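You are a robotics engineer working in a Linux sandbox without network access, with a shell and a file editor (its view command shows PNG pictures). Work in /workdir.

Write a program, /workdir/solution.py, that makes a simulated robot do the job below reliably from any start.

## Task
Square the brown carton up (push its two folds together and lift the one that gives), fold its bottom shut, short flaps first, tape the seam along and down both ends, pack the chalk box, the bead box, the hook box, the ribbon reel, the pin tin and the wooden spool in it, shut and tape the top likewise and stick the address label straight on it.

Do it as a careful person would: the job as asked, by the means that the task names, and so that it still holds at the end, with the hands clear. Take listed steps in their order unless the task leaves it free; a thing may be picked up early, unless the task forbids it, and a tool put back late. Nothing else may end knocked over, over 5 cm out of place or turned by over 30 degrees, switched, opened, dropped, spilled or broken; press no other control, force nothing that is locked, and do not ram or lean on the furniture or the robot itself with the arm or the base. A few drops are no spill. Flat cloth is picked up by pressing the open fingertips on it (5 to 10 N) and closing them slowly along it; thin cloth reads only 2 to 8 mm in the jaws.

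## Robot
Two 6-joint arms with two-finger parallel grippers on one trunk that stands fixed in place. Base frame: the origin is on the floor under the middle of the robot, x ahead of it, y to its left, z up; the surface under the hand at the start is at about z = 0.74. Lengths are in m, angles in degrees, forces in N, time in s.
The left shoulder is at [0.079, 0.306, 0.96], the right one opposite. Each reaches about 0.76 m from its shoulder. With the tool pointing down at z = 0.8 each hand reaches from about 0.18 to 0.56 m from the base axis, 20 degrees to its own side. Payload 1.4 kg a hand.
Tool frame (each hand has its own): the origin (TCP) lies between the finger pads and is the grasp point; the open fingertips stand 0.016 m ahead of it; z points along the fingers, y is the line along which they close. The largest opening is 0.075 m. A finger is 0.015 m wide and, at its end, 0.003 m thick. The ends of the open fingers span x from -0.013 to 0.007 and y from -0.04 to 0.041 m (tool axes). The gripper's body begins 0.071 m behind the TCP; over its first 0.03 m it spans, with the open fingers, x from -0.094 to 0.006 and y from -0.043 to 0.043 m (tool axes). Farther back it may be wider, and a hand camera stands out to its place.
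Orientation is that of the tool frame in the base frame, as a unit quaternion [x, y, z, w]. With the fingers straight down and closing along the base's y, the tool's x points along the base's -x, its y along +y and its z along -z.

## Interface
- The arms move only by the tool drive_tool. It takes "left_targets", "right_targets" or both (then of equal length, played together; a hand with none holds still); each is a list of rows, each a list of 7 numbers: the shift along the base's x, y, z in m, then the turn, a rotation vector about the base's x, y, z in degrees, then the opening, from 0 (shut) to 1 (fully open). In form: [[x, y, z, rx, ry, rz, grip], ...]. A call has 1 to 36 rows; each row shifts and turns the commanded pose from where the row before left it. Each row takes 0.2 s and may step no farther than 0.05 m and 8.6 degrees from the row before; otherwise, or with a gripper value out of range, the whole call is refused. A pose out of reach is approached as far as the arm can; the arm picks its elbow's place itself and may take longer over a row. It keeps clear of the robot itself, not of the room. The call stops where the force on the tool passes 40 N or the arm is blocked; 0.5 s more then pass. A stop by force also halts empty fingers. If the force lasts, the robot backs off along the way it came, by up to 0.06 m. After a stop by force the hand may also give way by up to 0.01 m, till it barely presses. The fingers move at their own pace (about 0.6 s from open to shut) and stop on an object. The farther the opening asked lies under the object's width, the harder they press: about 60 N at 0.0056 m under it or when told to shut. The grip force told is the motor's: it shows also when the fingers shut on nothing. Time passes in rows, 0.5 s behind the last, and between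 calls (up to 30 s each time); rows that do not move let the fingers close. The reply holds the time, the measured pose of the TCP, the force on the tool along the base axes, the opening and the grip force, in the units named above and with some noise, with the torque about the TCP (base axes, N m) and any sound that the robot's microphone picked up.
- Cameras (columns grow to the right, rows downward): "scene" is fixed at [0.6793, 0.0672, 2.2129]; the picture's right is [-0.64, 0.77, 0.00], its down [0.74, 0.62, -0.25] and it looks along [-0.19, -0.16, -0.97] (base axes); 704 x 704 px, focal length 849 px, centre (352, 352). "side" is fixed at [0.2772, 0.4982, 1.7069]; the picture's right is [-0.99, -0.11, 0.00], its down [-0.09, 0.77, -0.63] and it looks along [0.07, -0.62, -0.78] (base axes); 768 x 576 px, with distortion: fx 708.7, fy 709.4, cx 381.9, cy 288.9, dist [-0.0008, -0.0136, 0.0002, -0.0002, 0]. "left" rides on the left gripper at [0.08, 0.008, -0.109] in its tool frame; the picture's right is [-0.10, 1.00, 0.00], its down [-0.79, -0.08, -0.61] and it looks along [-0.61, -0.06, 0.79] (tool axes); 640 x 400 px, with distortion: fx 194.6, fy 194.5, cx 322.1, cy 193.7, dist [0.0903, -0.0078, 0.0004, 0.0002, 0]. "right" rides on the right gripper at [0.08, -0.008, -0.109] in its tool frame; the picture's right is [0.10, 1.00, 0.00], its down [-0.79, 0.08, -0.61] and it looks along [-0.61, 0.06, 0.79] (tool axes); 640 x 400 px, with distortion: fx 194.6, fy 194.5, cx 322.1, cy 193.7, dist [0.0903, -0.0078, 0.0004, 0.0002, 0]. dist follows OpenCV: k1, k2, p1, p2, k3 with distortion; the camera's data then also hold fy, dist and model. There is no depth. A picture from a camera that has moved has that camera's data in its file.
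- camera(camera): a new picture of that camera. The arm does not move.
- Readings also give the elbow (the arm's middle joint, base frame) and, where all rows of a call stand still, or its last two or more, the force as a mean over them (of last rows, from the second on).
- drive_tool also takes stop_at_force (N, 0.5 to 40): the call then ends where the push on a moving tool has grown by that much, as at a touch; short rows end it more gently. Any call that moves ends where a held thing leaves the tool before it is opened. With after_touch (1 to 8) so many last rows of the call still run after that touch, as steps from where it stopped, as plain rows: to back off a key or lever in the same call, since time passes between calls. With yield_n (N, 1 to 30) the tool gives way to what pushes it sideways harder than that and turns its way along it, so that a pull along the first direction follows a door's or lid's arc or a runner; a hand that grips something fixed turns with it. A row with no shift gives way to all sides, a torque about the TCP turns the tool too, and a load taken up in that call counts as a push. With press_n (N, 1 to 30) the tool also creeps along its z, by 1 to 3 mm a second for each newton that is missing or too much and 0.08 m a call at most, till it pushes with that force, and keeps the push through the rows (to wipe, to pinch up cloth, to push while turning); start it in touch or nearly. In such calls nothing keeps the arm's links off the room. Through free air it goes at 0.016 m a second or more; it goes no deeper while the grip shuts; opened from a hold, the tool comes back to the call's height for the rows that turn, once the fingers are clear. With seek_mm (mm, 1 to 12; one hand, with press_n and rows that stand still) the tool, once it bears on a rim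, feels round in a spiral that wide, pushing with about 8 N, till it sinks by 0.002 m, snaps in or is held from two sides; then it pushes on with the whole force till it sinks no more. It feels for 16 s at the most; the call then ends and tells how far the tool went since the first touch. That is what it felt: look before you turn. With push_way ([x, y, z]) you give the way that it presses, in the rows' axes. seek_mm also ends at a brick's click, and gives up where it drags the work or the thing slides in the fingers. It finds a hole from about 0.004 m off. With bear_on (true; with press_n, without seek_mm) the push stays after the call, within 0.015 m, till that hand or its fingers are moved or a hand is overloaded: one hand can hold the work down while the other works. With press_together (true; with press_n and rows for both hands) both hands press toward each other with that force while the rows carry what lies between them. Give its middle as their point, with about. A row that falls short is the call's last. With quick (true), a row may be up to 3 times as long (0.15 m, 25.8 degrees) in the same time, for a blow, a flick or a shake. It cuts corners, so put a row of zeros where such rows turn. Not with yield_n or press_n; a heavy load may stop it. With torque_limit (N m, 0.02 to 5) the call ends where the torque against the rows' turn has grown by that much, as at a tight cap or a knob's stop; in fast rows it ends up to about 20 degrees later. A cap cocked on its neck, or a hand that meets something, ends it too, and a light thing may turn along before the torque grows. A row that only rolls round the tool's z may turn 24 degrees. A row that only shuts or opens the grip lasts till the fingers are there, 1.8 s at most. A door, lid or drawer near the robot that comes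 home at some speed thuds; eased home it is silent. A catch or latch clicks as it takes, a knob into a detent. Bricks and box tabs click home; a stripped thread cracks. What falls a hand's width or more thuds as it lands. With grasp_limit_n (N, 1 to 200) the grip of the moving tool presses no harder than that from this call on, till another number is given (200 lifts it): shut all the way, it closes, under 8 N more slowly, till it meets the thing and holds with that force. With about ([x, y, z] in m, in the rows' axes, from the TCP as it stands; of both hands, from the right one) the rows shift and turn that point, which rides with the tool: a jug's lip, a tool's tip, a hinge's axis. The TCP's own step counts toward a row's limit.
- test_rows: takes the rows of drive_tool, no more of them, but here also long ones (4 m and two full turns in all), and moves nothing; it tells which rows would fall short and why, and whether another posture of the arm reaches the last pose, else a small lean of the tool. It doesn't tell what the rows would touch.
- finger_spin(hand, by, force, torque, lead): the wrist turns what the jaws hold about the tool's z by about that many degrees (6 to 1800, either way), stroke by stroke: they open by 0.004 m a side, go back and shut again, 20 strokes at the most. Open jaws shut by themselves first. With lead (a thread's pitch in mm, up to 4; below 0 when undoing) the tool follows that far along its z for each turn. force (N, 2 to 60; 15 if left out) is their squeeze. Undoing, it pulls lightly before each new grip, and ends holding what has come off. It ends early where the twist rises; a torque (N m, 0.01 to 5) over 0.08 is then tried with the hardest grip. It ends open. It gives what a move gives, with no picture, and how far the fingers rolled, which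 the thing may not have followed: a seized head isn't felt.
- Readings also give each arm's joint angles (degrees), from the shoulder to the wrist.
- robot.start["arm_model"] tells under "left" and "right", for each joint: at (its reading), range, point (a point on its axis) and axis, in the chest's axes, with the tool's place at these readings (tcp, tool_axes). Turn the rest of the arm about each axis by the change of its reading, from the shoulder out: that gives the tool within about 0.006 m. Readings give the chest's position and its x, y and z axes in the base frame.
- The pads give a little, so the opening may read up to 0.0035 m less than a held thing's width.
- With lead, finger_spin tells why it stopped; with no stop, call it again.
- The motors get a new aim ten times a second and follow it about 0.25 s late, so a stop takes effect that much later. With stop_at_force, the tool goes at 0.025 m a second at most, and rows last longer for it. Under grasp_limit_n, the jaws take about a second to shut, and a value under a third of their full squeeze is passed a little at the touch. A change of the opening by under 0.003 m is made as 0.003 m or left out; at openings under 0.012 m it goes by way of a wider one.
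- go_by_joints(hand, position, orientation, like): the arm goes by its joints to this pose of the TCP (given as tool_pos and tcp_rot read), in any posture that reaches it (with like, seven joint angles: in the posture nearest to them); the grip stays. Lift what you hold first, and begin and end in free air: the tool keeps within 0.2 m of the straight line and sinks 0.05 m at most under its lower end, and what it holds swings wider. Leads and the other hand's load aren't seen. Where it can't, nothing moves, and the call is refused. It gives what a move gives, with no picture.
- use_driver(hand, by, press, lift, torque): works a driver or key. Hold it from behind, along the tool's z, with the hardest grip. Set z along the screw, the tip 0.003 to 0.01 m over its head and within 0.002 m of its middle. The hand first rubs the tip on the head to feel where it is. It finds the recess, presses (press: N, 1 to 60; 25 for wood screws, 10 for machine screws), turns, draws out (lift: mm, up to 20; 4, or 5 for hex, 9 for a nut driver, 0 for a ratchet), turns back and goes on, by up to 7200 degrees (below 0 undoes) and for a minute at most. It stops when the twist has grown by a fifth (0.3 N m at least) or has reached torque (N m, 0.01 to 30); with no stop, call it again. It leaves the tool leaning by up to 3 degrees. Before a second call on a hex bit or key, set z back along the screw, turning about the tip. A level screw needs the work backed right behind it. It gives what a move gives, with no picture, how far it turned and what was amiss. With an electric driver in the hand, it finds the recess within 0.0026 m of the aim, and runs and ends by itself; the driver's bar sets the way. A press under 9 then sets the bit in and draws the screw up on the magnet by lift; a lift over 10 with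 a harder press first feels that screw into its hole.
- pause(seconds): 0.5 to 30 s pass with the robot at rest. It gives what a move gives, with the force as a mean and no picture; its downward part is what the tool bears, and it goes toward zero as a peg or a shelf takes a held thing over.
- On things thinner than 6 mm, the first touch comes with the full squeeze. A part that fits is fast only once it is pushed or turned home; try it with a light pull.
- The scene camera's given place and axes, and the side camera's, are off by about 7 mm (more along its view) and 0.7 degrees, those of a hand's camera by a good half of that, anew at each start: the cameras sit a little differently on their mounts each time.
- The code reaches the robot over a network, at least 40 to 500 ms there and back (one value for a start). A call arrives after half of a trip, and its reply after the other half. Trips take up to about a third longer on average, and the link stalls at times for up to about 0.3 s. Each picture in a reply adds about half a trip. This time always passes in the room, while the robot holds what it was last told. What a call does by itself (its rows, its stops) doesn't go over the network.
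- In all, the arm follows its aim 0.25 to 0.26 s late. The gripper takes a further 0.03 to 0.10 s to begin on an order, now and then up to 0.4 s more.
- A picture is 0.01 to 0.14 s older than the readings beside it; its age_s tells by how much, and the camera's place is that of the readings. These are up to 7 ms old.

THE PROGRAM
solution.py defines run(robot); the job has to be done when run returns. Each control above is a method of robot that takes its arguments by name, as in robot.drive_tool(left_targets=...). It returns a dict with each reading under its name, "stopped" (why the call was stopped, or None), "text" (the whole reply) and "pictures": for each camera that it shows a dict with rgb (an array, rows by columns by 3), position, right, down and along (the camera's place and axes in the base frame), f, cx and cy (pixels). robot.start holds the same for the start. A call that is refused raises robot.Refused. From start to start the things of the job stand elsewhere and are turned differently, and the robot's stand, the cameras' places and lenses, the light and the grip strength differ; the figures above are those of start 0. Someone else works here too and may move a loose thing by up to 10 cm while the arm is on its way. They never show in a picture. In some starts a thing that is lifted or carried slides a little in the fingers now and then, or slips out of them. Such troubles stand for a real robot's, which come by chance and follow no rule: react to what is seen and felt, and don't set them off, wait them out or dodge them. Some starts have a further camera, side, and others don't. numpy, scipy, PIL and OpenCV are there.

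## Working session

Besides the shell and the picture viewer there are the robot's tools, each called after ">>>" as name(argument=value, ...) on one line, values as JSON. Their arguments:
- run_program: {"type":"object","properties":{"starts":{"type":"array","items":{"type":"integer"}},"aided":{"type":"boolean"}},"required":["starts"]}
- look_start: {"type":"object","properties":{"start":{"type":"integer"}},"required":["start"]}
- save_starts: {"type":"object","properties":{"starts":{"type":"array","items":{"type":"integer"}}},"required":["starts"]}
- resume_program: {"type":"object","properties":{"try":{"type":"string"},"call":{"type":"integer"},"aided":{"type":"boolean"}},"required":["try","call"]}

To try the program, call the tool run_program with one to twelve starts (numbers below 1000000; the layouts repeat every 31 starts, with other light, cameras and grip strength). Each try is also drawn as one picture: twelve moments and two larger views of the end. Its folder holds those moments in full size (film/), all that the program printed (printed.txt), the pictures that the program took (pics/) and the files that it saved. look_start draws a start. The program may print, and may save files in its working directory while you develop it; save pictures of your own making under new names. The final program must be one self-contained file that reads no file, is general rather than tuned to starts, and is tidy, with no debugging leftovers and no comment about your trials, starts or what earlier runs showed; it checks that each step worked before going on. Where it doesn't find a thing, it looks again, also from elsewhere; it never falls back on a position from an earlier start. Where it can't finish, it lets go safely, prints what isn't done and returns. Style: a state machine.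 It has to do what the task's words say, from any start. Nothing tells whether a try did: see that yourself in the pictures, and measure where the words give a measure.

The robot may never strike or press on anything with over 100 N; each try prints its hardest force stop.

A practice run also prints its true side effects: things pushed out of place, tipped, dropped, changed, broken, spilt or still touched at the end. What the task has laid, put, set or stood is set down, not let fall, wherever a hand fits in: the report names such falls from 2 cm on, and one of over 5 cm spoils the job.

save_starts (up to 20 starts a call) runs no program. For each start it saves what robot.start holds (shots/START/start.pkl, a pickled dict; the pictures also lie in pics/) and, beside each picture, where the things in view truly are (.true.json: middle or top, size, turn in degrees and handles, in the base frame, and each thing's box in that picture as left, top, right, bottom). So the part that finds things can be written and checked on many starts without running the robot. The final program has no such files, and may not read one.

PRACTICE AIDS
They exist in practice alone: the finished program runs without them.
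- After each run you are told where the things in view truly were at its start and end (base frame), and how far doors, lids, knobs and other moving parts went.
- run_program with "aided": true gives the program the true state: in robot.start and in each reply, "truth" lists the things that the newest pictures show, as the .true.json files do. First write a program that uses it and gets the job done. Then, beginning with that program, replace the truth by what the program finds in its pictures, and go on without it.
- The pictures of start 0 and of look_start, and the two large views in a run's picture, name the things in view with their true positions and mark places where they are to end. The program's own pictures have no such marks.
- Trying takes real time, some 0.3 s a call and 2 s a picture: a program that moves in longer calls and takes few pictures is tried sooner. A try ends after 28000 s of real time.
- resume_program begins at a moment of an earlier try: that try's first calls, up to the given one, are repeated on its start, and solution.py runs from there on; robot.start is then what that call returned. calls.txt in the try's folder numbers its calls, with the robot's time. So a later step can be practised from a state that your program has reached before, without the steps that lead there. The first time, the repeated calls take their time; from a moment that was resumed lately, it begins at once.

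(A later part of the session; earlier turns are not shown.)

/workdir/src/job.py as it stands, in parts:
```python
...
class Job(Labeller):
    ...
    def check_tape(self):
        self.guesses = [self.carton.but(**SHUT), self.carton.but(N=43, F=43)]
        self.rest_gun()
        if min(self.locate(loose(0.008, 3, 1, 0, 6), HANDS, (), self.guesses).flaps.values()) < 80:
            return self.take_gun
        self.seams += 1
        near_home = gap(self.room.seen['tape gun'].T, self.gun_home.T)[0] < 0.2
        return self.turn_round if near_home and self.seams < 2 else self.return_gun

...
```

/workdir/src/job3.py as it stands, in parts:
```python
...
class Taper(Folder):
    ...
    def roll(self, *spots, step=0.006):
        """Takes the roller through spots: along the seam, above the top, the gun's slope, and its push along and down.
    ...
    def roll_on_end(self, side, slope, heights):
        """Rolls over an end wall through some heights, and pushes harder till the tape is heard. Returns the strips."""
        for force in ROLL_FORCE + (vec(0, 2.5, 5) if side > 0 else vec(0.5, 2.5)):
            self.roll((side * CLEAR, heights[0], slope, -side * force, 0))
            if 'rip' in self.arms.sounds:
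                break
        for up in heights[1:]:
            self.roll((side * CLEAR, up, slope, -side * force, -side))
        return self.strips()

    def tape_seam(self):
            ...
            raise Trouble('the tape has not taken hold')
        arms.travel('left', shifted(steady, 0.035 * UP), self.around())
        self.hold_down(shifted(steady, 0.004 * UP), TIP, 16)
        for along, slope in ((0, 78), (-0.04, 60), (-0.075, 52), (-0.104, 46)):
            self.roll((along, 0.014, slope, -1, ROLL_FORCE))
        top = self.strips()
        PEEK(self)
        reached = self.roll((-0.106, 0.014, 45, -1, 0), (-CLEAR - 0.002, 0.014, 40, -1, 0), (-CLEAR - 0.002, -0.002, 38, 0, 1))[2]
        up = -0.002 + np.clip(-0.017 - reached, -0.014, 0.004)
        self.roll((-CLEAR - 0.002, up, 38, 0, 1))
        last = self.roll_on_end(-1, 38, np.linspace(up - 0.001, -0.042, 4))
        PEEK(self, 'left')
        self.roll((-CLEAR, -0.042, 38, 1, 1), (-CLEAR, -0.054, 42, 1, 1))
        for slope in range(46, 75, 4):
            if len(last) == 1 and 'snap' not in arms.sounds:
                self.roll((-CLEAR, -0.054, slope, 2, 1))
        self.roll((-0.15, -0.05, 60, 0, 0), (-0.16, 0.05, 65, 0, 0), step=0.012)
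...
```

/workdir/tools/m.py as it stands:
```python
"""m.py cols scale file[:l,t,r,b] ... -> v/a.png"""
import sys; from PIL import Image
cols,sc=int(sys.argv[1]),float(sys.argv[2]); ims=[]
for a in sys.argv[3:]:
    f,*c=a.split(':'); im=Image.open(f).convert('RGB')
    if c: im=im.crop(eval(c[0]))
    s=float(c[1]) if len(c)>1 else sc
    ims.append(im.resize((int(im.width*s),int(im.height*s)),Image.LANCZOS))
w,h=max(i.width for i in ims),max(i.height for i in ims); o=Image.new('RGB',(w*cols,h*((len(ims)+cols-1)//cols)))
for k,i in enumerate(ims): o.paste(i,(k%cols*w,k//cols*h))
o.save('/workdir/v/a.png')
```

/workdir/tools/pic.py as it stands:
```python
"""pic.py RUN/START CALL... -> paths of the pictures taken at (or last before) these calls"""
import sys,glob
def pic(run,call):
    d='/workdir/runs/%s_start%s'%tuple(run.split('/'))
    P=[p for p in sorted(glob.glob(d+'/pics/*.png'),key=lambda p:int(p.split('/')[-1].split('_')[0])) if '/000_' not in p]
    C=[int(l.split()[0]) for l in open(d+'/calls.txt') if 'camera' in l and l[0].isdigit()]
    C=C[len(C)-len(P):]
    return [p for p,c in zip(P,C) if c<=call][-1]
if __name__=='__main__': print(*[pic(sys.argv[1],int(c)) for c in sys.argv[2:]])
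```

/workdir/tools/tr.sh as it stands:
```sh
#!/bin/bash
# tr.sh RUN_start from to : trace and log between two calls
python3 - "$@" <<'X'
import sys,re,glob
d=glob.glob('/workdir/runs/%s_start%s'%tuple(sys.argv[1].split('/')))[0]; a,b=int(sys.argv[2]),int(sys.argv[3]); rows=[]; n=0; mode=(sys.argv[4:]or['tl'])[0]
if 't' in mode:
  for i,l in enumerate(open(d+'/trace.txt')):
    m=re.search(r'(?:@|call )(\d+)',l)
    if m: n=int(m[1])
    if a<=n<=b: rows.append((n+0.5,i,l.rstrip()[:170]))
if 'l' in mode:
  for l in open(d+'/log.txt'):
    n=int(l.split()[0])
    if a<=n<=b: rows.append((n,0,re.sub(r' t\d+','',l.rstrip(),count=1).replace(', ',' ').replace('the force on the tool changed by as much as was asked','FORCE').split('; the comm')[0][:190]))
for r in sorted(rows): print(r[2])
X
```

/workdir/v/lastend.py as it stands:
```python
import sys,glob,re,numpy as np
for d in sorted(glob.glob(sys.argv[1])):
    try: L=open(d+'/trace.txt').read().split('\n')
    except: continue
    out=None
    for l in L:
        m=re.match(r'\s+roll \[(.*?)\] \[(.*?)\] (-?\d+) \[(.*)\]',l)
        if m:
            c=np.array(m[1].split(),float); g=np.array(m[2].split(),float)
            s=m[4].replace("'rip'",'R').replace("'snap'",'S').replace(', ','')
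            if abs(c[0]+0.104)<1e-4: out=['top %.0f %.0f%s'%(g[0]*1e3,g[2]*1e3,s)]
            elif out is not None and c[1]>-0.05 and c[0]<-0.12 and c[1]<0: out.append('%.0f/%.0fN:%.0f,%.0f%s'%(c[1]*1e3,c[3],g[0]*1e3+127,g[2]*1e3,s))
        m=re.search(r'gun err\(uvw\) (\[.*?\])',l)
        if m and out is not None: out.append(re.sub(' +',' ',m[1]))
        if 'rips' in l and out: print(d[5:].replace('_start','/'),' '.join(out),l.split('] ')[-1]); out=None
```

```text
truly, at the end (base frame, m): brown carton middle [0.523, -0.262, 0.792], turned -59.0 degrees; chalk box middle [0.522, -0.332, 0.759], turned -66.0 degrees; brown carton inside top [0.457, -0.301, 0.748], turned -59.0 degrees; hook box middle [0.454, -0.23, 0.757], turned 129.0 degrees; pin tin middle [0.468, -0.356, 0.76], turned 20.0 degrees; wooden spool middle [0.44, -0.314, 0.764], turned -102.0 degrees; address label middle [0.435, -0.326, 0.845], turned -149.0 degrees; cone holder middle [0.293, 0.362, 0.757], turned -92.0 degrees; felt pad middle [0.296, 0.438, 0.744], turned -92.0 degrees; thread guide bar middle [0.382, 0.399, 0.746], turned -92.0 degrees; cone holder middle [0.291, 0.302, 0.757], turned -92.0 degrees; felt pad middle [0.299, 0.521, 0.744], turned -92.0 degrees; brown carton back top flap middle [0.426, -0.324, 0.843], turned to 90.2 degrees (shut 90.0, open 0.0); brown carton left top flap middle [0.421, -0.239, 0.839], turned to 89.9 degrees (shut 90.0, open 0.0); cone holder middle [0.289, 0.242, 0.757], turned -92.0 degrees; spool rod middle [0.38, 0.183, 0.794], turned -92.0 degrees
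truly, parts that move: brown carton left bottom flap turns from 90 (shut) to 0 (open) degrees: 0 at the start, 0 to 164 on the way, 89.7 at the end; brown carton left wall turns from 90 (shut) to 0 (open) degrees: 2 at the start, 2 to 91.2 on the way, 88.8 at the end; brown carton front bottom flap turns from 90 (shut) to 0 (open) degrees: 0 at the start, -4.8 to 90.4 on the way, 90 at the end; brown carton left top flap turns from 90 (shut) to 0 (open) degrees: 0 at the start, -0.1 to 146.6 on the way, 89.9 at the end; brown carton front top flap turns from 90 (shut) to 0 (open) degrees: 0 at the start, -1.5 to 89.8 on the way, 89.7 at the end; brown carton back bottom flap turns from 90 (shut) to 0 (open) degrees: 0 at the start, -10.8 to 90 on the way, 90 at the end; brown carton back top flap turns from 90 (shut) to 0 (open) degrees: 0 at the start, -0.7 to 90.3 on the way, 90.2 at the end; brown carton back wall turns from 90 (shut) to 0 (open) degrees: 178 at the start, 88.8 to 178 on the way, 91.2 at the end
@129 square: the fold did not give
@180 square: the fold did not give
@433 take_gun: right hand out of reach, approached as far as the arm can: row 3 (row 3: joint 6 at its end (1 
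@451 take_gun: the tape gun is not where it was seen
@612 fetch: the fingers missed the bead box
@627 fetch: the bead box is not where it was seen
@1060 Done.
END call 1063 t2172 cpu107 mem217 [0.523

start 122: the program ran to its end; ended at 1690 s after 971 calls; force stops 0; side effects: none; picture: runs/111_start122/film.png
truly, at the start (base frame, m): brown carton middle [0.469, -0.207, 0.742], turned -95.0 degrees; chalk box middle [0.336, 0.025, 0.752], turned 10.0 degrees; brown carton inside top [0.424, -0.203, 0.818], turned -95.0 degrees; bead box middle [0.465, 0.08, 0.757], turned -15.0 degrees; hook box middle [0.527, -0.059, 0.75], turned 70.0 degrees; ribbon reel middle [0.38, 0.096, 0.754], turned -91.0 degrees; pin tin middle [0.33, -0.055, 0.753], turned 93.0 degrees; wooden spool middle [0.49, 0.141, 0.76], turned 5.0 degrees; address label middle [0.668, 0.028, 0.815], turned -95.0 degrees; cone holder middle [0.399, 0.406, 0.757], turned -95.0 degrees; cone holder middle [0.394, 0.346, 0.757], turned -95.0 degrees; felt pad middle [0.405, 0.481, 0.744], turned -95.0 degrees; cone holder middle [0.389, 0.286, 0.757], turned -95.0 degrees; felt pad middle [0.411, 0.564, 0.744], turned -95.0 degrees; thread guide bar middle [0.49, 0.439, 0.746], turned -95.0 degrees; cone holder middle [0.385, 0.226, 0.757], turned -95.0 degrees
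truly, at the end (base frame, m): brown carton middle [0.535, -0.19, 0.792], turned -52.0 degrees; chalk box middle [0.543, -0.265, 0.759], turned -58.0 degrees; brown carton inside top [0.474, -0.237, 0.748], turned -52.0 degrees; bead box middle [0.509, -0.213, 0.76], turned 126.0 degrees; hook box middle [0.466, -0.162, 0.757], turned 139.0 degrees; ribbon reel middle [0.431, -0.212, 0.761], turned -87.0 degrees; pin tin middle [0.491, -0.295, 0.76], turned 91.0 degrees; wooden spool middle [0.462, -0.259, 0.764], turned 118.0 degrees; address label middle [0.454, -0.261, 0.845], turned -143.0 degrees; cone holder middle [0.399, 0.406, 0.757], turned -95.0 degrees; cone holder middle [0.394, 0.346, 0.757], turned -95.0 degrees; felt pad middle [0.405, 0.481, 0.744], turned -95.0 degrees; cone holder middle [0.389, 0.286, 0.757], turned -95.0 degrees; brown carton back top flap middle [0.447, -0.265, 0.843], turned to 90.3 degrees (shut 90.0, open 0.0); thread guide bar middle [0.49, 0.439, 0.746], turned -95.0 degrees; cone holder middle [0.385, 0.226, 0.757], turned -95.0 degrees
truly, parts that move: brown carton left bottom flap turns from 90 (shut) to 0 (open) degrees: 0 at the start, -2.4 to 166.5 on the way, 89.7 at the end; brown carton front bottom flap turns from 90 (shut) to 0 (open) degrees: 0 at the start, -5.2 to 90.3 on the way, 90 at the end; brown carton left wall turns from 90 (shut) to 0 (open) degrees: 2 at the start, 2 to 89.6 on the way, 87.6 at the end; brown carton back bottom flap turns from 90 (shut) to 0 (open) degrees: 0 at the start, -1.7 to 90.3 on the way, 90 at the end; brown carton left top flap turns from 90 (shut) to 0 (open) degrees: 0 at the start, -0.2 to 146.6 on the way, 89.9 at the end; brown carton front top flap turns from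 90 (shut) to 0 (open) degrees: 0 at the start, -0.9 to 90.3 on the way, 90.2 at the end; brown carton back wall turns from 90 (shut) to 0 (open) degrees: 178 at the start, 89.6 to 178 on the way, 92.4 at the end; brown carton back top flap turns from 90 (shut) to 0 (open) degrees: 0 at the start, 0 to 90.3 on the way, 90.3 at the end
@41 clear_bench: the fingers missed the hook box
@55 clear_bench: the hook box is not where it was seen
@537 fetch: stopped in row 7 (right hand): the held thing left the tool; the commanded pose is now the measure
@557 fetch: stopped in row 8 (right hand): the held thing left the tool; the commanded pose is now the measure
@968 Done.
END call 971 t1689 cpu71 mem236 [0.535,
```

```bash
cd /workdir && cp -r src bak/src111 && F=""; for s in 96 98 101 102 103 106 109 112 115 120 122; do F="$F $(ls runs/111_start$s/pics/*_scene.png | sort -t/ -k4 -n | tail -1)"; done; python3 tools/m.py 4 0.5 $F; cat src/job4.py
```

```text
from job3 import *


# ---------------------------------------------------------------- handling the items

ITEM_FORCE, OVER_RIM = 15, 0.2


class Packer(Taper):
    """The moves that take an item, put it elsewhere on the table or set it into the carton."""

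    def lift_item(self, name, take):
        arms, kind, (hand, yaw, _) = self.arms, self.room.seen[name].kind, take
        opening = min(OPEN, gape(kind, yaw))
        TRACE('lift', kind, take)
        T = taking(self.approach(hand, name, lambda seen: over_item(taking(seen, take)), opening), take)
        arms.line(hand, blend(over_item(T), T, 0.45), step=0.012)
        arms.settle(hand, arms.cmd[hand])
        arms.shift(hand, 0.55 * (T - over_item(T))[:3, 3], step=0.008)
        if gap(arms.pose(hand), T)[0] < 0.011:
            arms.settle(hand, T, 0.0025)
        arms.grip(hand, 0, grasp_limit_n=ITEM_FORCE)
        TRACE('width', arms.width(hand), (arms.pose(hand) - T)[:3, 3])
        if not girth(kind, yaw) - 0.006 < arms.width(hand) < opening - 0.004:
            arms.grip(hand, opening)
            arms.line(hand, over_item(T), step=0.012)
            raise Trouble('the fingers missed the ' + name)
        del self.room.seen[name]
        self.held, arms.load[hand] = (name, kind, take), np.array([[0, 0, 0.004, STENCILS[name].radius]])
        arms.line(hand, shifted(T, 0.015 * UP), over_item(T), step=0.012)

    def still_held(self):
        _, kind, (hand, yaw, _) = self.held
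        return self.arms.width(hand) > girth(kind, yaw) - 0.009

    def release(self, hand, by):
        if not self.still_held():
            raise Trouble('the %s has left the fingers' % self.held[0])
        self.held, self.arms.load[hand] = None, NO_LOAD
        self.arms.play({hand: [self.arms.cmd[hand]]}, {hand: min(OPEN, self.arms.width(hand) + by)})

    def put_item(self, spot, T):
        (name, _, (hand, *_)), arms = self.held, self.arms
        self.go(hand, shifted(T, 0.05 * UP), step=0.028)
        arms.line(hand, shifted(T, 0.015 * UP), step=0.012)
        arms.play({hand: between(arms.cmd[hand], T, 0.004)}, stop_at_force=8)
        self.release(hand, 0.018)
        self.room.seen[name] = Sighting(spot.kind, vec(*spot.place[:2], TABLE + SIZES[spot.kind][2]), spot.yaw)
        arms.line(hand, over_item(T), step=0.015)

    def put_back(self):
        """Puts a held item on any free spot."""
        self.put_item(*self.required(plan_put(*self.held[1:], None, self.room, self.around()), 'put an item down'))

    def lower(self, hand, T, height):
        """Lowers a hand from a height over T till it is there or catches on something. Returns by how much it misses T."""
        arms, over = self.arms, shifted(T, height * UP)
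        arms.line(hand, over, step=0.01)
        if gap(arms.pose(hand), over)[0] < 0.018:
            arms.settle(hand, over)
        start = arms.cmd[hand]
        for drop in np.linspace(0.35, 1, 4) * (height + 0.001):
            arms.play({hand: between(arms.cmd[hand], shifted(start, -drop * UP), 0.005)}, stop_at_force=8)
            if gap(arms.pose(hand), shifted(over, -drop * UP))[0] > 0.009:
                break
        TRACE('inside', drop, (arms.pose(hand) - T)[:3, 3] @ self.carton.T[:3, :3], arms.force(hand))
        return (arms.pose(hand) - T)[:3, 3]

    def set_inside(self, way_in):
        (name, _, (hand, *_)), arms, (slot, flip, lean, offset, tilt) = self.held, self.arms, way_in
        above = shifted(in_slot(self.carton, name, *way_in), (OVER_RIM - slot[2]) * UP)
        self.go(hand, above, step=0.028, via=shifted(arms.cmd[hand], (above - arms.cmd[hand])[2, 3] * UP))
        C = self.unmoved(loose(0.005, 2))
        T = in_slot(C, name, *way_in)
        entry = [shifted(T, past_flaps(C, T, arms.shape(hand)) + (up - slot[2]) * UP) for up in (OVER_RIM, 0.095)]
        arms.line(hand, *entry, step=0.01)
        TRACE('way in', name, vec(*slot), flip, lean, offset, tilt)
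        for more in (2.5, -5, 0):
            miss = self.lower(hand, in_slot(C, name, slot, flip, lean, offset, tilt), max(0.06 - slot[2], 0.025))
            PEEK(self, hand)
            short = miss[2]
            if short + 0.0003 * abs(tilt) < 0.0178 or not self.still_held():
                break
            # A wrist that catches on the far flap swings the fingers toward it.
            lean, tilt = (lean - 1, tilt + 3) if miss @ C.f > 0.006 else (lean + more, tilt)
        else:
            fits = short + slot[2] + ITEMS[name][2] < headroom(abs(slot[0]) + STENCILS[name].radius)
            if short > (0.04 if fits and len(self.bumps) > 1 else 0.019):
                if short < 0.06:
                    self.bumps.append(standing(slot, 0, (0.02, 0.02, short + slot[2])))
                arms.line(hand, *entry[::-1], step=0.012)
                raise Trouble('the hand does not get into the carton')
        self.release(hand, 0.012)
        self.packed[name] = slot_blocks(name, slot + max(short - 0.005, 0) * UP)
        arms.line(hand, shifted(arms.cmd[hand], (0.06 - slot[2]) * UP), *entry[::-1], step=0.012)

    def seek(self, name):
        """Looks for an item that has left the fingers: on the table and, if it left them near it, in the carton."""
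        C, place, sightings = self.carton, self.room.seen[name].place, []
        away = distances(vec(*place[:2], C.middle[2])[None], [C.solid()])[0] if C.sealed and C.w[2] > 0.5 else 1.0
        taken = [Block(shifted(b.T, 0.05 * b.T[:3, 2]), b.half + (0.1, 0.1, 0.055)) for b in C.blocks()[1::3]]
        taken += [standing(C.middle + rz(C.yaw) @ blocks[0].T[:3, 3], 0, (0.03, 0.03, 0.1)) for blocks in self.packed.values()]
        self.park()
        for view in itertools.chain(self.views_into_carton() if away < 0.07 else (), self.views_of(place, 0.3)):
            seen = self.sight(view, name, *self.region(name))
            sightings.append((seen.score, False, seen))
            if away < 0.07:
                seen = self.sight(view, name, C.middle, 0.12, 0, 180, vacancy(taken, C.blocks()), floor=FLOOR)
                sightings.append((seen.score + 0.1 * (away < -0.02), True, seen))
            score, inside, seen = max(sightings, key=lambda s: s[0])
            TRACE('seek', away, [(round(s[0], 2), s[2].kind[len(name):]) for s in sightings[-2:]])
            if score > 0.75:
                break
        if score < 0.53:
            raise Trouble('the %s was not found' % name)
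        self.room.seen[name] = seen
        if inside:
            self.packed[name] = item_blocks(seen.kind, (seen.place - C.middle) @ C.T[:3, :3], seen.yaw - C.yaw)
            del self.room.seen[name]

    def views_into_carton(self):
        C = self.carton
        yield self.eyes.look('scene')
        for along in (0.03, -0.03):
            poses = [looking(vec(*C.middle[:2], FLOOR) + along * C.e, C.yaw + az, 85, 0.36, roll) for az, roll in variants((90, 60, 120), (0, 45, -45, 90, -90))]
            margin, T = best(poses, lambda T: [comfort({'right': T}, OPEN, self.around())])
            if margin > 2:
                self.go('right', T, OPEN)
                yield self.eyes.look('right')
        self.park()
```

```bash
cd /workdir && grep -n "lift \|put \|Trouble\|== fetch" runs/111_start106/trace.txt | cut -c1-150 | awk 'NR<=30 || NR%12==0' | head -60
```

```text
701:== fetch call 1123 t2112 cpu84
702:    lift chalk box ('left', 0, (0, 0, np.float64(0.0), 0))
705:== fetch call 1135 t2139 cpu85
706:    lift chalk box ('right', np.float64(180.0), (np.int64(28), 0, 0, 0))
709:Trouble in fetch: the fingers missed the chalk box
715:== fetch call 1156 t2174 cpu88
716:    lift chalk box ('right', np.float64(180.0), (np.int64(28), 0, 0, 0))
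724:== fetch call 1180 t2220 cpu90
725:    lift bead box ('left', 0, (0, 0, np.float64(0.0), 0))
728:== fetch call 1193 t2240 cpu90
729:    lift bead box ('right', np.float64(0.0), (np.int64(5), 0, 0, 0))
737:== fetch call 1217 t2280 cpu91
738:    lift hook box ('left', 180, (0, 0, np.float64(0.0), 0))
741:== fetch call 1230 t2306 cpu92
742:    lift hook box ('right', np.float64(180.0), (np.int64(30), 0, 0, 0))
750:== fetch call 1254 t2344 cpu93
751:    lift ribbon reel ('left', 0, (0, 0, np.float64(8.4), 0))
754:== fetch call 1266 t2363 cpu93
755:    lift ribbon reel ('right', np.float64(-41.87435412812971), (np.int64(25), 0, 0, 0))
763:== fetch call 1290 t2402 cpu94
764:    lift pin tin ('left', 0, (0, 0, np.float64(0.0), 0))
767:== fetch call 1302 t2420 cpu94
768:    lift pin tin ('right', np.float64(-41.87435412812971), (np.int64(25), 0, 0, 0))
776:== fetch call 1328 t2469 cpu96
777:    lift wooden spool ('left', 15, (-43, 0, np.float64(7.0), 0))
780:Trouble in fetch: stopped in row 3 (left hand): the held thing left the tool; the commanded pose is now the measured one
786:== fetch call 1353 t2513 cpu100
787:    lift wooden spool upright ('right', np.float64(-46.16689999960343), (np.int64(8), 0, 0, 0))
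797:== fetch call 1376 t2552 cpu100
```

View /workdir/v/a.png

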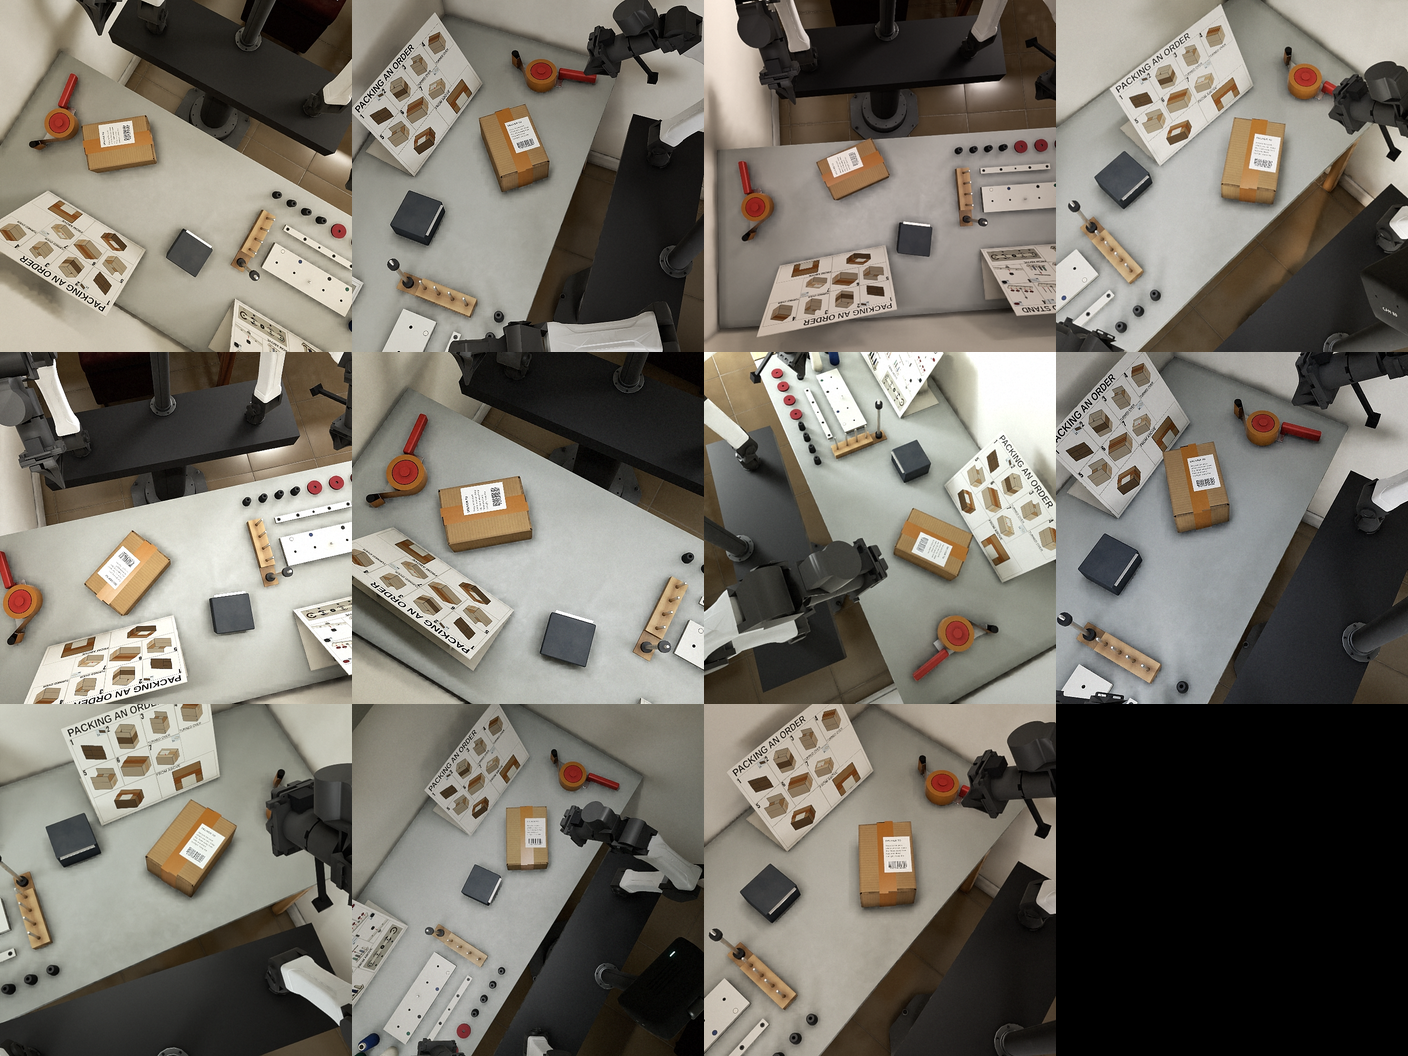

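```bash
cd /workdir && grep "^==" runs/111_start106/trace.txt | awk '{printf "%s@%s ",$2,$4}' | cut -c1-1500; echo; grep -v "see@\|peek@" runs/111_start106/trace.txt | sed -n '125,165p' | cut -c1-170
```

```text
survey@1 clear_bench@27 make_room@27 square@60 stand@106 stand@132 fold_short@133 crease_short@181 fold_long@215 take_gun@251 take_gun@266 tape@273 check_tape@312 take_gun@322 tape@329 check_tape@368 take_gun@378 tape@385 check_tape@424 take_gun@434 tape@441 check_tape@480 take_gun@490 tape@497 check_tape@537 take_gun@547 tape@554 check_tape@593 take_gun@603 tape@610 check_tape@649 take_gun@659 tape@666 check_tape@705 take_gun@715 tape@722 check_tape@761 take_gun@771 tape@778 check_tape@817 take_gun@827 tape@834 check_tape@872 take_gun@882 tape@889 check_tape@928 take_gun@938 tape@945 check_tape@985 take_gun@995 tape@1002 check_tape@1041 return_gun@1053 return_gun@1069 turn_round@1071 turn_round@1085 lay_on_side@1086 stand@1105 stand@1122 fetch@1123 fetch@1135 stand@1155 fetch@1156 stow@1165 fetch@1180 fetch@1193 stow@1202 fetch@1217 fetch@1230 stow@1239 fetch@1254 fetch@1266 stow@1275 fetch@1290 fetch@1302 stow@1314 fetch@1328 stand@1352 fetch@1353 stow@1362 fetch@1376 fold_short@1381 crease_short@1429 fold_long@1522 take_gun@1558 take_gun@1572 tape@1579 check_tape@1618 return_gun@1628 return_gun@1643 stick_label@1645 smooth_label@1677 

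  fit@337 sl (0.459 -0.222 -51) sk88 L90 R90 N87 F87 sup0.80 n296 | [-1  2  0] y-51.0 t90 sk88 bB90 fB90 lB90 rB90
    roll [ 0.1275 -0.046  88.      0.      0.    ] [ 0.1252 -0.0039 -0.0485] 89 []
    roll [ 0.1275 -0.046  88.     -6.5     0.    ] [ 0.1312 -0.0049 -0.0493] 88 ['rip']
    roll [ 0.1275 -0.036  88.     -6.5    -1.    ] [ 0.131  -0.0043 -0.0402] 88 []
    roll [ 0.1275 -0.024  88.     -6.5    -1.    ] [ 0.1311 -0.0039 -0.0266] 88 ['rip']
    roll [ 0.1275 -0.008  88.     -6.5    -1.    ] [ 0.1313 -0.0039 -0.0104] 88 ['rip']
    roll [ 0.1275 -0.004  88.     -1.     -1.    ] [ 0.1255 -0.0025 -0.0043] 88 []
    roll [ 0.098  0.02  88.     0.     0.   ] [ 0.0944 -0.0035  0.0174] 89 []
    roll [ 0.096  0.014 88.     0.     6.5  ] [0.094  0.0023 0.0144] 88 ['rip']
    roll [ 0.05   0.014 88.    -1.     6.5  ] [0.0485 0.0019 0.0137] 88 ['rip']
    hold [-0.0046 -0.0008 -0.0002] [-0.5  2.2 22. ]
    roll [ 0.     0.014 78.    -1.     6.5  ] [-0.0019  0.0028  0.0133] 78 ['rip', 'rip']
    roll [-0.04   0.014 60.    -1.     6.5  ] [-0.0402  0.0019  0.013 ] 60 ['rip', 'rip', 'rip']
    roll [-0.075  0.014 52.    -1.     6.5  ] [-0.0754  0.0008  0.0121] 52 ['rip']
    roll [-0.104  0.014 46.    -1.     6.5  ] [-0.1038 -0.0003  0.0118] 46 ['rip', 'rip']
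    roll [-0.1295 -0.002  38.      0.      1.    ] [-0.1353  0.0008 -0.0097] 39 []
    roll [-0.1295 -0.0093 38.      0.      1.    ] [-0.1347  0.0003 -0.0158] 39 []
    roll [-0.1275 -0.0103 38.      7.      0.    ] [-0.1306  0.0003 -0.0164] 39 ['rip']
    roll [-0.1275 -0.0209 38.      7.      1.    ] [-0.1304  0.0009 -0.0259] 39 ['rip']
    roll [-0.1275 -0.0314 38.      7.      1.    ] [-0.1303  0.0008 -0.0364] 39 []
    roll [-0.1275 -0.042  38.      7.      1.    ] [-0.1299 -0.0004 -0.0474] 39 ['rip']
    roll [-0.1275 -0.054  42.      1.      1.    ] [-0.1253 -0.0028 -0.0559] 42 []
    roll [-0.1275 -0.054  46.      2.      1.    ] [-0.1259 -0.0032 -0.0587] 46 []
    roll [-0.1275 -0.054  50.      2.      1.    ] [-0.1269 -0.0035 -0.0593] 50 ['snap']
    roll [-0.16  0.05 65.    0.    0.  ] [-0.1599 -0.0006  0.0478] 65 []
    roll [-0.02  0.08 70.    0.    0.  ] [-0.0227 -0.0026  0.0778] 71 []
    rips [3] [2] [8] [3]
== check_tape call 368 t580 cpu33
  fit@378 sr (0.460 -0.222 -50) sk88 L90 R90 N77 F89 sup0.86 n459 | [0 2 0] y-51.0 t90 sk88 bB90 fB90 lB90 rB90
  fit@378 sr (0.460 -0.222 -51) sk88 L90 R90 N63 F45 sup0.76 n426 | [0 2 0] y-51.0 t90 sk88 bB90 fB90 lB90 rB90
== take_gun call 378 t600 cpu35
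== tape call 385 t613 cpu36
  fit@390 slr (0.459 -0.222 -50) sk88 L90 R90 N72 F89 sup0.63 n322 | [-1  2  0] y-51.0 t90 sk88 bB90 fB90 lB90 rB90
    hold [-0.0026 -0.002  -0.0085] [ 0.1  3.2 24.9]
  fit@393 sl (0.459 -0.222 -51) sk88 L90 R90 N85 F87 sup0.79 n299 | [-1  2  0] y-51.0 t90 sk88 bB90 fB90 lB90 rB90
    roll [ 0.1275 -0.046  88.      0.      0.    ] [ 0.125  -0.0045 -0.0481] 89 []
    roll [ 0.1275 -0.046  88.     -6.5     0.    ] [ 0.1307 -0.0045 -0.0489] 88 ['rip']
    roll [ 0.1275 -0.036  88.     -6.5    -1.    ] [ 0.1306 -0.0044 -0.0394] 88 []
    roll [ 0.1275 -0.024  88.     -6.5    -1.    ] [ 0.1307 -0.0041 -0.027 ] 87 ['rip']
    roll [ 0.1275 -0.008  88.     -6.5    -1.    ] [ 0.1308 -0.0046 -0.01  ] 87 ['rip']
    roll [ 0.1275 -0.004  88.     -1.     -1.    ] [ 0.1241 -0.0034 -0.0028] 89 []
```

```bash
cd /workdir && for f in runs/111_*/trace.txt runs/108_*/trace.txt; do grep -A4 "== check_tape" $f | grep fit@ | awk '{printf "%s %s %s %s %s; ",$2,$9,$10,$11,$12}' | cut -c1-230; echo; done; tools/tr.sh 111/106 1429 1522 t | grep -v "see@" | cut -c1-150
```

```text
slr N83 F89 sup0.84 n503; slr N73 F56 sup0.76 n476; slr N87 F87 sup0.89 n435; slr N72 F36 sup0.79 n428; 

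slr N90 F91 sup0.84 n538; slr N49 F45 sup0.66 n546; slr N88 F87 sup0.81 n396; slr N46 F48 sup0.65 n422; 

slr N86 F89 sup0.86 n544; slr N73 F35 sup0.72 n532; slr N74 F90 sup0.85 n489; slr N51 F36 sup0.67 n413; slr N87 F88 sup0.82 n438; slr N51 F36 sup0.67 n411; 

sr N76 F89 sup0.86 n464; sr N63 F39 sup0.78 n437; sr N77 F89 sup0.86 n459; sr N63 F45 sup0.76 n426; sr N77 F89 sup0.86 n465; sr N63 F39 sup0.78 n442; sr N77 F89 sup0.86 n458; sr N63 F44 sup0.76 n422; sr N77 F90 sup0.85 n464; sr N6

slr N92 F94 sup0.71 n497; slr N46 F56 sup0.50 n419; slr N91 F90 sup0.78 n426; slr N55 F64 sup0.72 n412; 

slr N90 F90 sup0.74 n510; slr N51 F42 sup0.51 n517; slr N88 F86 sup0.80 n403; slr N49 F45 sup0.65 n418; 

slr N90 F91 sup0.72 n603; slr N33 F58 sup0.47 n505; slr N89 F90 sup0.79 n471; slr N34 F57 sup0.59 n429; 

slr N88 F90 sup0.87 n511; slr N50 F44 sup0.67 n480; slr N88 F87 sup0.91 n457; slr N47 F46 sup0.73 n429; 

slr N97 F92 sup0.90 n606; slr N50 F44 sup0.70 n589; slr N90 F91 sup0.80 n425; slr N48 F45 sup0.69 n472; 

sr N78 F83 sup0.87 n387; sr N60 F58 sup0.76 n346; slr N86 F88 sup0.86 n601; slr N62 F58 sup0.72 n545; sr N82 F87 sup0.85 n332; sr N59 F55 sup0.81 n302; 

slr N87 F90 sup0.83 n625; slr N78 F34 sup0.70 n581; slr N88 F88 sup0.83 n510; slr N54 F36 sup0.66 n469; 

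slr N89 F90 sup0.74 n486; slr N63 F49 sup0.55 n458; 

slr N85 F91 sup0.89 n522; slr N43 F51 sup0.61 n521; slr N89 F87 sup0.90 n446; slr N43 F52 sup0.71 n424; 

slr N88 F90 sup0.85 n625; slr N79 F36 sup0.70 n602; slr N87 F89 sup0.84 n463; slr N53 F39 sup0.64 n439; 


slr N98 F90 sup0.72 n580; slr N69 F55 sup0.56 n528; slr N88 F88 sup0.77 n514; slr N35 F57 sup0.58 n449; 

slr N83 F90 sup0.80 n481; slr N73 F37 sup0.69 n476; slr N87 F88 sup0.79 n355; slr N51 F40 sup0.62 n333; 

slr N89 F88 sup0.69 n480; slr N42 F47 sup0.51 n480; 


slr N86 F90 sup0.96 n523; slr N48 F42 sup0.72 n494; slr N89 F88 sup0.89 n440; slr N65 F45 sup0.74 n407; 

slr N87 F89 sup0.88 n591; slr N77 F39 sup0.69 n570; 

slr N86 F89 sup0.87 n555; slr N60 F58 sup0.77 n493; slr N87 F88 sup0.90 n481; slr N59 F58 sup0.80 n409; 

  fit@1429 slr (0.437 -0.232 -74) sk92 L68 R66 N1 F-1 sup0.88 n608 | [0 3 2] y-75.0 t90 sk88 fT-1 lB90 lT66 rT65
== crease_short call 1429 t2622 cpu104
    squeeze R ('right', 84, -0.045, 0)
  fit@1433 slr (0.437 -0.232 -74) sk92 L67 R65 F-1 sup0.78 n622 | [0 2 2] y-75.0 t90 sk88 bB90 fT-1 lT66 rB90 rT65
    down [ 0.0002 -0.0008  0.0004] [-0.1  1.   2. ]
  peek@1443 [ 1 -2  2] y-75.0 t90 sk88 bB90 fB90 rB90 rT153
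    squeeze L ('right', 84, -0.045, 0)
  fit@1450 slr (0.436 -0.228 -75) sk92 L66 R86 F-2 sup0.74 n435 | [1 2 2] y-75.0 t90 sk88 bB90 fT-1 lB90 lT66 rT85
    down [ 0.0023 -0.0015  0.0023] [-1.1  0.2  1.7]
  peek@1458 [-1  8  2] y-75.0 t90 sk88 bB90 fB90 fT-1 lB90 lT146
  fit@1465 slr (0.438 -0.232 -75) sk92 L83 R86 sup0.88 n588 | [0 3 2] y-75.0 t90 sk88 bB90 fT-1 lT81 rT85
    squeeze L ('right', 90, -0.03, 0)
  fit@1469 slr (0.437 -0.233 -75) sk92 L82 R86 F-2 sup0.73 n519 | [0 2 2] y-75.0 t90 sk88 bB90 fB90 fT-1 lB90 lT81 rT85
    down [ 0.0013 -0.0014  0.    ] [0.1 0.  1.7]
  peek@1478 [-1  3  1] y-76.0 t90 sk88 bB90 fB90 fT-1 lB90 lT146 rT85
    squeeze R ('right', 84, -0.045, 0)
  fit@1484 slr (0.439 -0.233 -75) sk92 L86 R86 sup0.74 n589 | [1 2 2] y-76.0 t90 sk88 bB90 fT-1 lT85 rB90 rT85
    down [-0.0006 -0.0009  0.001 ] [ 0.4 -0.1  1.5]
  peek@1493 [ 2 -4  2] y-76.0 t90 sk88 bB90 fB90 rB90 rT153
  fit@1500 slr (0.438 -0.227 -76) sk92 L85 R89 N1 F-1 sup0.87 n631 | [1 2 2] y-76.0 t90 sk88 fT-1 lB90 lT85 rT89
    squeeze L ('right', 84, -0.045, 0)
  fit@1505 slr (0.438 -0.227 -76) sk92 L86 R90 F-2 sup0.72 n399 | [1 3 2] y-76.0 t90 sk88 bB90 fT-1 lB90 lT85 rT89
    down [0.0009 0.0004 0.0023] [0.2 0.2 2.3]
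  peek@1515 [0 7 2] y-77.0 t90 sk88 bB90 fB90 fT-1 lB90 lT146
  fit@1522 slr (0.438 -0.230 -76) sk92 L88 R89 F-1 sup0.88 n603 | [0 3 2] y-77.0 t90 sk88 bB90 fT-1 lT87 rT88
== fold_long call 1522 t2722 cpu108
    goal [ 0.475  -0.214   0.7945] -55.0
    bend N ('left', 20, 0.098, 1)
```

```bash
cd /workdir && python3 v/lastend.py 'runs/111_*' | grep -v "111/106" | cut -c1-170; tools/tr.sh 111/120 85 235 t | grep -v "see@\|feel" | cut -c1-150
```

```text
111/101 top -119 -2R [-2 0 0] -2/0N:-5,-9 -10/0N:-6,-17 -11/7N:-2,-16R -21/7N:-1,-25 -32/7N:-1,-36R -42/7N:3,-46 [-8 3 -3] [2]
111/101 top -107 6R [-4 7 -1] -2/0N:-8,-11 -8/0N:-8,-15 -9/7N:3,-7R -20/7N:3,-9 -31/7N:4,-9 -42/7N:4,-12 [-10 6 0] [1]
111/101 top -109 7R [-2 8 0] -2/0N:-9,-10 -9/0N:-8,-16 -10/7N:-6,-18R -21/7N:-6,-28 -31/7N:-6,-40R -42/7N:-6,-51R [-5 2 -1] [3]
111/102 top -106 12R [-2 3 -2] -2/0N:-9,-9 -10/0N:-10,-16 -11/7N:-2,-16R -21/7N:-1,-25R -32/7N:-2,-36 -42/7N:-1,-47R [-5 -2 -2] [3]
111/102 top -104 13RR [2 3 0] -2/0N:-7,-9 -10/0N:-8,-16 -11/7N:-5,-18R -22/7N:-5,-28R -32/7N:-5,-39 -42/7N:-5,-49R [-1 -2 -2] [3]
111/103 top -108 10R [-3 5 -5] -2/0N:-9,-9 -10/0N:-9,-17 -11/7N:-5,-18R -21/7N:-5,-26 -32/7N:-5,-37R -42/7N:-5,-47R [-5 2 -7] [3]
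111/103 top -101 7RR [-2 6 3] -2/0N:-3,-14 -5/0N:-4,-17 -6/7N:-4,-20R -18/7N:-3,-32R -30/7N:-3,-45 -42/7N:-4,-57R [-6 0 1] [3]
111/103 top -102 8RR [-2 6 3] -2/0N:-5,-14 -5/0N:-5,-16 -6/7N:-6,-20R -18/7N:-6,-31R -30/7N:-6,-44 -42/7N:-6,-56R [-3 0 0] [3]
111/109 top -120 -2R [-3 0 -1] -2/0N:-8,-10 -9/0N:-9,-16 -10/7N:1,-13R -21/7N:1,-24 -31/7N:2,-35R -42/7N:1,-46 [-7 2 -4] [2]
111/109 top -107 8R [-2 7 0] -2/0N:-9,-11 -8/0N:-9,-17 -9/7N:-3,-15R -20/7N:-2,-26 -31/7N:-2,-38R -42/7N:-2,-49R [-4 -1 -3] [3]
111/112 top -108 10R [-1 7 -2] -2/0N:-8,-9 -10/0N:-8,-16 -11/7N:-2,-17R -21/7N:-1,-26 -32/7N:-2,-37R -42/7N:-2,-47R [-4 2 -4] [3]
111/112 top -106 7RR [-2 8 1] -2/0N:-8,-12 -7/0N:-8,-17 -8/7N:-3,-17R -20/7N:-3,-28 -31/7N:-3,-38R -42/7N:-3,-50R [-4 1 0] [3]
111/115 top -107 11R [-1 4 -7] -2/0N:-7,-6 -13/0N:-7,-16 -14/7N:-3,-16R -23/7N:-3,-25R -33/7N:-3,-34 -42/7N:-3,-45R [-4 -1 -8] [3]
111/115 top -106 10R [ 0 5 -4] -2/0N:-9,-8 -11/0N:-10,-16 -12/7N:-5,-17R -22/7N:-5,-26R -32/7N:-5,-37 -42/7N:-5,-46R [-2 -1 -4] [3]
111/120 top -113 8R [-2 -5 -6] -2/0N:-7,-7 -12/0N:-7,-17 -13/7N:-4,-19R -23/7N:-4,-27 -32/7N:-4,-36R -42/7N:-4,-46 [-7 3 -7] [2]
111/120 top -109 8R [ 2 -9 0] -2/0N:-7,-9 -10/0N:-7,-16 -11/7N:-2,-18R -21/7N:-2,-28 -32/7N:-2,-39R -42/7N:-2,-50R [-5 1 -5] [3]
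111/122 top -107 11R [-4 4 -2] -2/0N:-10,-8 -11/0N:-10,-16 -12/7N:-3,-14R -22/7N:-2,-25R -32/7N:-2,-35 -42/7N:-3,-46R [-6 -1 -2] [3]
111/122 top -106 8R [-3 4 1] -2/0N:-6,-12 -8/0N:-6,-17 -8/7N:-2,-16R -20/7N:-2,-27R -31/7N:-2,-38 -42/7N:-2,-48R [-5 -3 0] [3]
111/96 top -107 11R [-1 7 1] -2/0N:-9,-9 -10/0N:-9,-16 -11/7N:-4,-15R -21/7N:-4,-25R -32/7N:-3,-36 -42/7N:-3,-46R [-3 1 0] [3]
111/96 top -108 10R [-1 7 -3] -2/0N:-8,-9 -10/0N:-8,-17 -11/7N:-3,-16R -22/7N:-3,-26R -32/7N:-3,-36 -42/7N:-3,-46R [-4 1 -4] [3]
111/96 top -107 9R [ 0 7 -2] -2/0N:-10,-9 -10/0N:-9,-17 -11/7N:-4,-15R -21/7N:-3,-27R -32/7N:-4,-37 -42/7N:-4,-48R [-2 1 -3] [3]
111/98 top -108 10RR [-2 4 -3] -2/0N:-11,-9 -10/0N:-10,-16 -11/7N:-4,-15R -21/7N:-4,-26R -32/7N:-4,-36 -42/7N:-4,-47R [-6 -1 -3] [3]
111/98 top -106 9R [-1 5 -1] -2/0N:-8,-9 -10/0N:-8,-16 -11/7N:-5,-18R -21/7N:-4,-28R -32/7N:-4,-39 -42/7N:-4,-49R [-3 -1 -1] [3]
  fit@92 slr (0.452 -0.381 -98) sk2  sup0.95 n566 | [-2 -2  0] y-98.0 t0 sk2
== square call 92 t198 cpu20
  fit@97 slr (0.453 -0.380 -98) sk2  sup0.88 n605 | [-1 -1  0] y-98.0 t0 sk2
    table right 0.0047 0.0018
    table left 0.0042 0.0027
    rise 0.0031
  fit@124 slr (0.456 -0.383 -99) sk2  sup0.92 n492 | [-2  0  0] y-99.0 t0 sk2
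  fit@129 slr (0.457 -0.382 -99) sk3  sup0.78 n409 | [-2  0  0] y-99.0 t0 sk2
Trouble in square: the fold did not give
   at call 129 open_up:92<square:73
  fit@139 slr (0.458 -0.384 -99) sk2 L1 N1 sup0.94 n594 | [-1 -1  0] y-99.0 t0 sk2
  fit@139 slr (0.458 -0.385 -99) sk2  sup0.95 n591 | [-1 -2  0] y-99.0 t0 sk2
  fit@139 slr (0.458 -0.385 -99) sk2  sup0.96 n584 | [-1 -2  0] y-99.0 t0 sk2
  fit@139 slr (0.455 -0.378 -99) sk26 L6 R6 N-2 sup0.47 n259 | [-5 -2  0] y-99.0 t0 sk2
  fit@139 slr (0.450 -0.370 -100) sk35 L4 R19 N3 F-14 sup0.45 n244 | [-11  -1   0] y-99.0 t0 sk2
== make_room call 140 t282 cpu24
  fit@144 s (0.458 -0.384 -99) sk1  sup0.99 n214 | [-2 -1  0] y-99.0 t0
== square call 144 t295 cpu25
  fit@149 slr (0.458 -0.383 -99) sk1  sup0.93 n577 | [-1  0  0] y-99.0 t0 sk2
    table right 0.0054 0.0014
    table left 0.0038 0.0026
    rise 0.0041
  fit@175 slr (0.460 -0.384 -101) sk1  sup0.96 n500 | [-1  1  0] y-101.0 t0 sk2
  fit@180 slr (0.461 -0.383 -100) sk3  sup0.79 n417 | [-2  1  0] y-100.0 t0 sk2
Trouble in square: the fold did not give
   at call 180 open_up:92<square:73
  fit@190 slr (0.462 -0.385 -100) sk2 N-1 sup0.94 n578 | [-1 -1  0] y-100.0 t0 sk2
  fit@190 slr (0.462 -0.386 -100) sk2  sup0.95 n600 | [-1 -2  0] y-100.0 t0 sk2
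  fit@190 slr (0.462 -0.386 -100) sk2  sup0.95 n577 | [-1 -2  0] y-100.0 t0 sk2
  fit@190 slr (0.462 -0.384 -100) sk2 R1 N-2 sup0.94 n586 | [-1 -1  0] y-100.0 t0 sk2
  fit@190 slr (0.457 -0.375 -101) sk25 L3 R4 N17 F-5 sup0.55 n309 | [-6  1  0] y-100.0 t0 sk2
== make_room call 191 t383 cpu30
  fit@195 s (0.461 -0.385 -100) sk1  sup0.99 n231 | [-1 -1  0] y-100.0 t0
== square call 195 t396 cpu31
  fit@200 slr (0.462 -0.384 -100) sk1  sup0.93 n599 | [-1  0  0] y-100.0 t0 sk2
    table right 0.0072 0.0009
    table left 0.0042 0.0019
    rise 0.0039
  fit@223 slr (0.464 -0.385 -102) sk1  sup0.95 n518 | [-2  1  0] y-102.0 t0 sk2
  fit@228 slr (0.470 -0.367 -101) sk40  sup0.72 n592 | [-2  1  0] y-101.0 t0 sk40
```

```bash
cd /workdir && cat > v/e1.py <<'X'
import sys; sys.path.insert(0,'tools'); from ed import *
sub('job3',"np.clip(-0.017 - reached, -0.014, 0.004)","np.clip(-0.0195 - reached, -0.016, 0.004)",1)
sub('job3',"""            self.roll((side * CLEAR, up, slope, -side * force, -side))
""","""            caught_on_edge = self.roll((side * CLEAR, up, slope, -side * force, -side))[2] > max(up + 0.005, -0.014)
            if caught_on_edge and side < 0:
                self.roll((side * (CLEAR + 0.002), up, slope, 0, 0), (side * CLEAR, up, slope, -side * force, 0))
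""",1)
sub('job',"self.guesses).flaps.values()) < 80:","self.guesses).flaps.values()) < 66:",1)
X
python3 v/e1.py; tools/tr.sh 111/120 119 130 l | cut -c1-150; tools/tr.sh 111/120 170 178 l | cut -c1-150; tools/tr.sh 111/120 218 226 l | cut -c1-150; python3 tools/m.py 3 0.7 $(python3 tools/pic.py 111/120 123 124 129 222 223 228)
```

```text
119 pin_lower_layer:65<open_up:82 L1 [0.3337 -0.2602 0.7782] F[-2.7 2.9 3.2] w0.0000
120 pin_lower_layer:65<open_up:82 L1 [0.3348 -0.2609 0.778] F[-2.4 3.2 4.4] w0.0000
121 open_up:83<square:73 L17 [0.3307 -0.2579 0.7687] F[-4.5 4.4 22.9] w0.0000
125 swing:87<open_up:89 R36 [0.394 -0.5319 0.8515] F[0.6 -0.5 -1.5] w0.0000
126 swing:87<open_up:89 R1 [0.3948 -0.5294 0.8541] F[0.5 -0.5 -0.6] w0.0000
130 free_hands:256<regroup:278 L5 [0.335 -0.2613 0.7786] F[-1.0 1.0 3.3] w0.0000
170 pin_lower_layer:65<open_up:82 L1 [0.3413 -0.2601 0.7791] F[-0.1 1.0 1.7] w0.0000
171 pin_lower_layer:65<open_up:82 L1 [0.342 -0.2607 0.7785] F[-1.2 1.3 2.0] w0.0000
172 open_up:83<square:73 L17 [0.3377 -0.2578 0.7694] F[-2.4 0.8 19.5] w0.0000
176 swing:87<open_up:89 R36 [0.3949 -0.5299 0.8525] F[2.3 -2.1 -0.1] w0.0000
177 swing:87<open_up:89 R1 [0.3954 -0.5277 0.8557] F[1.6 -1.4 0.4] w0.0000
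218 pin_lower_layer:65<open_up:82 L1 [0.3483 -0.2584 0.7792] F[-1.6 3.1 1.0] w0.0000
219 pin_lower_layer:65<open_up:82 L1 [0.3496 -0.2594 0.7788] F[-1.1 3.2 2.0] w0.0000
220 open_up:83<square:73 L18 [0.3458 -0.2561 0.7699] F[-3.4 1.3 20.2] w0.0000
224 swing:87<open_up:89 R36 [0.3978 -0.5376 0.8522] F[-1.1 -2.9 -2.3] w0.0000
225 swing:87<open_up:89 R1 [0.398 -0.5353 0.8551] F[0.6 -4.4 -0.2] w0.0000
```

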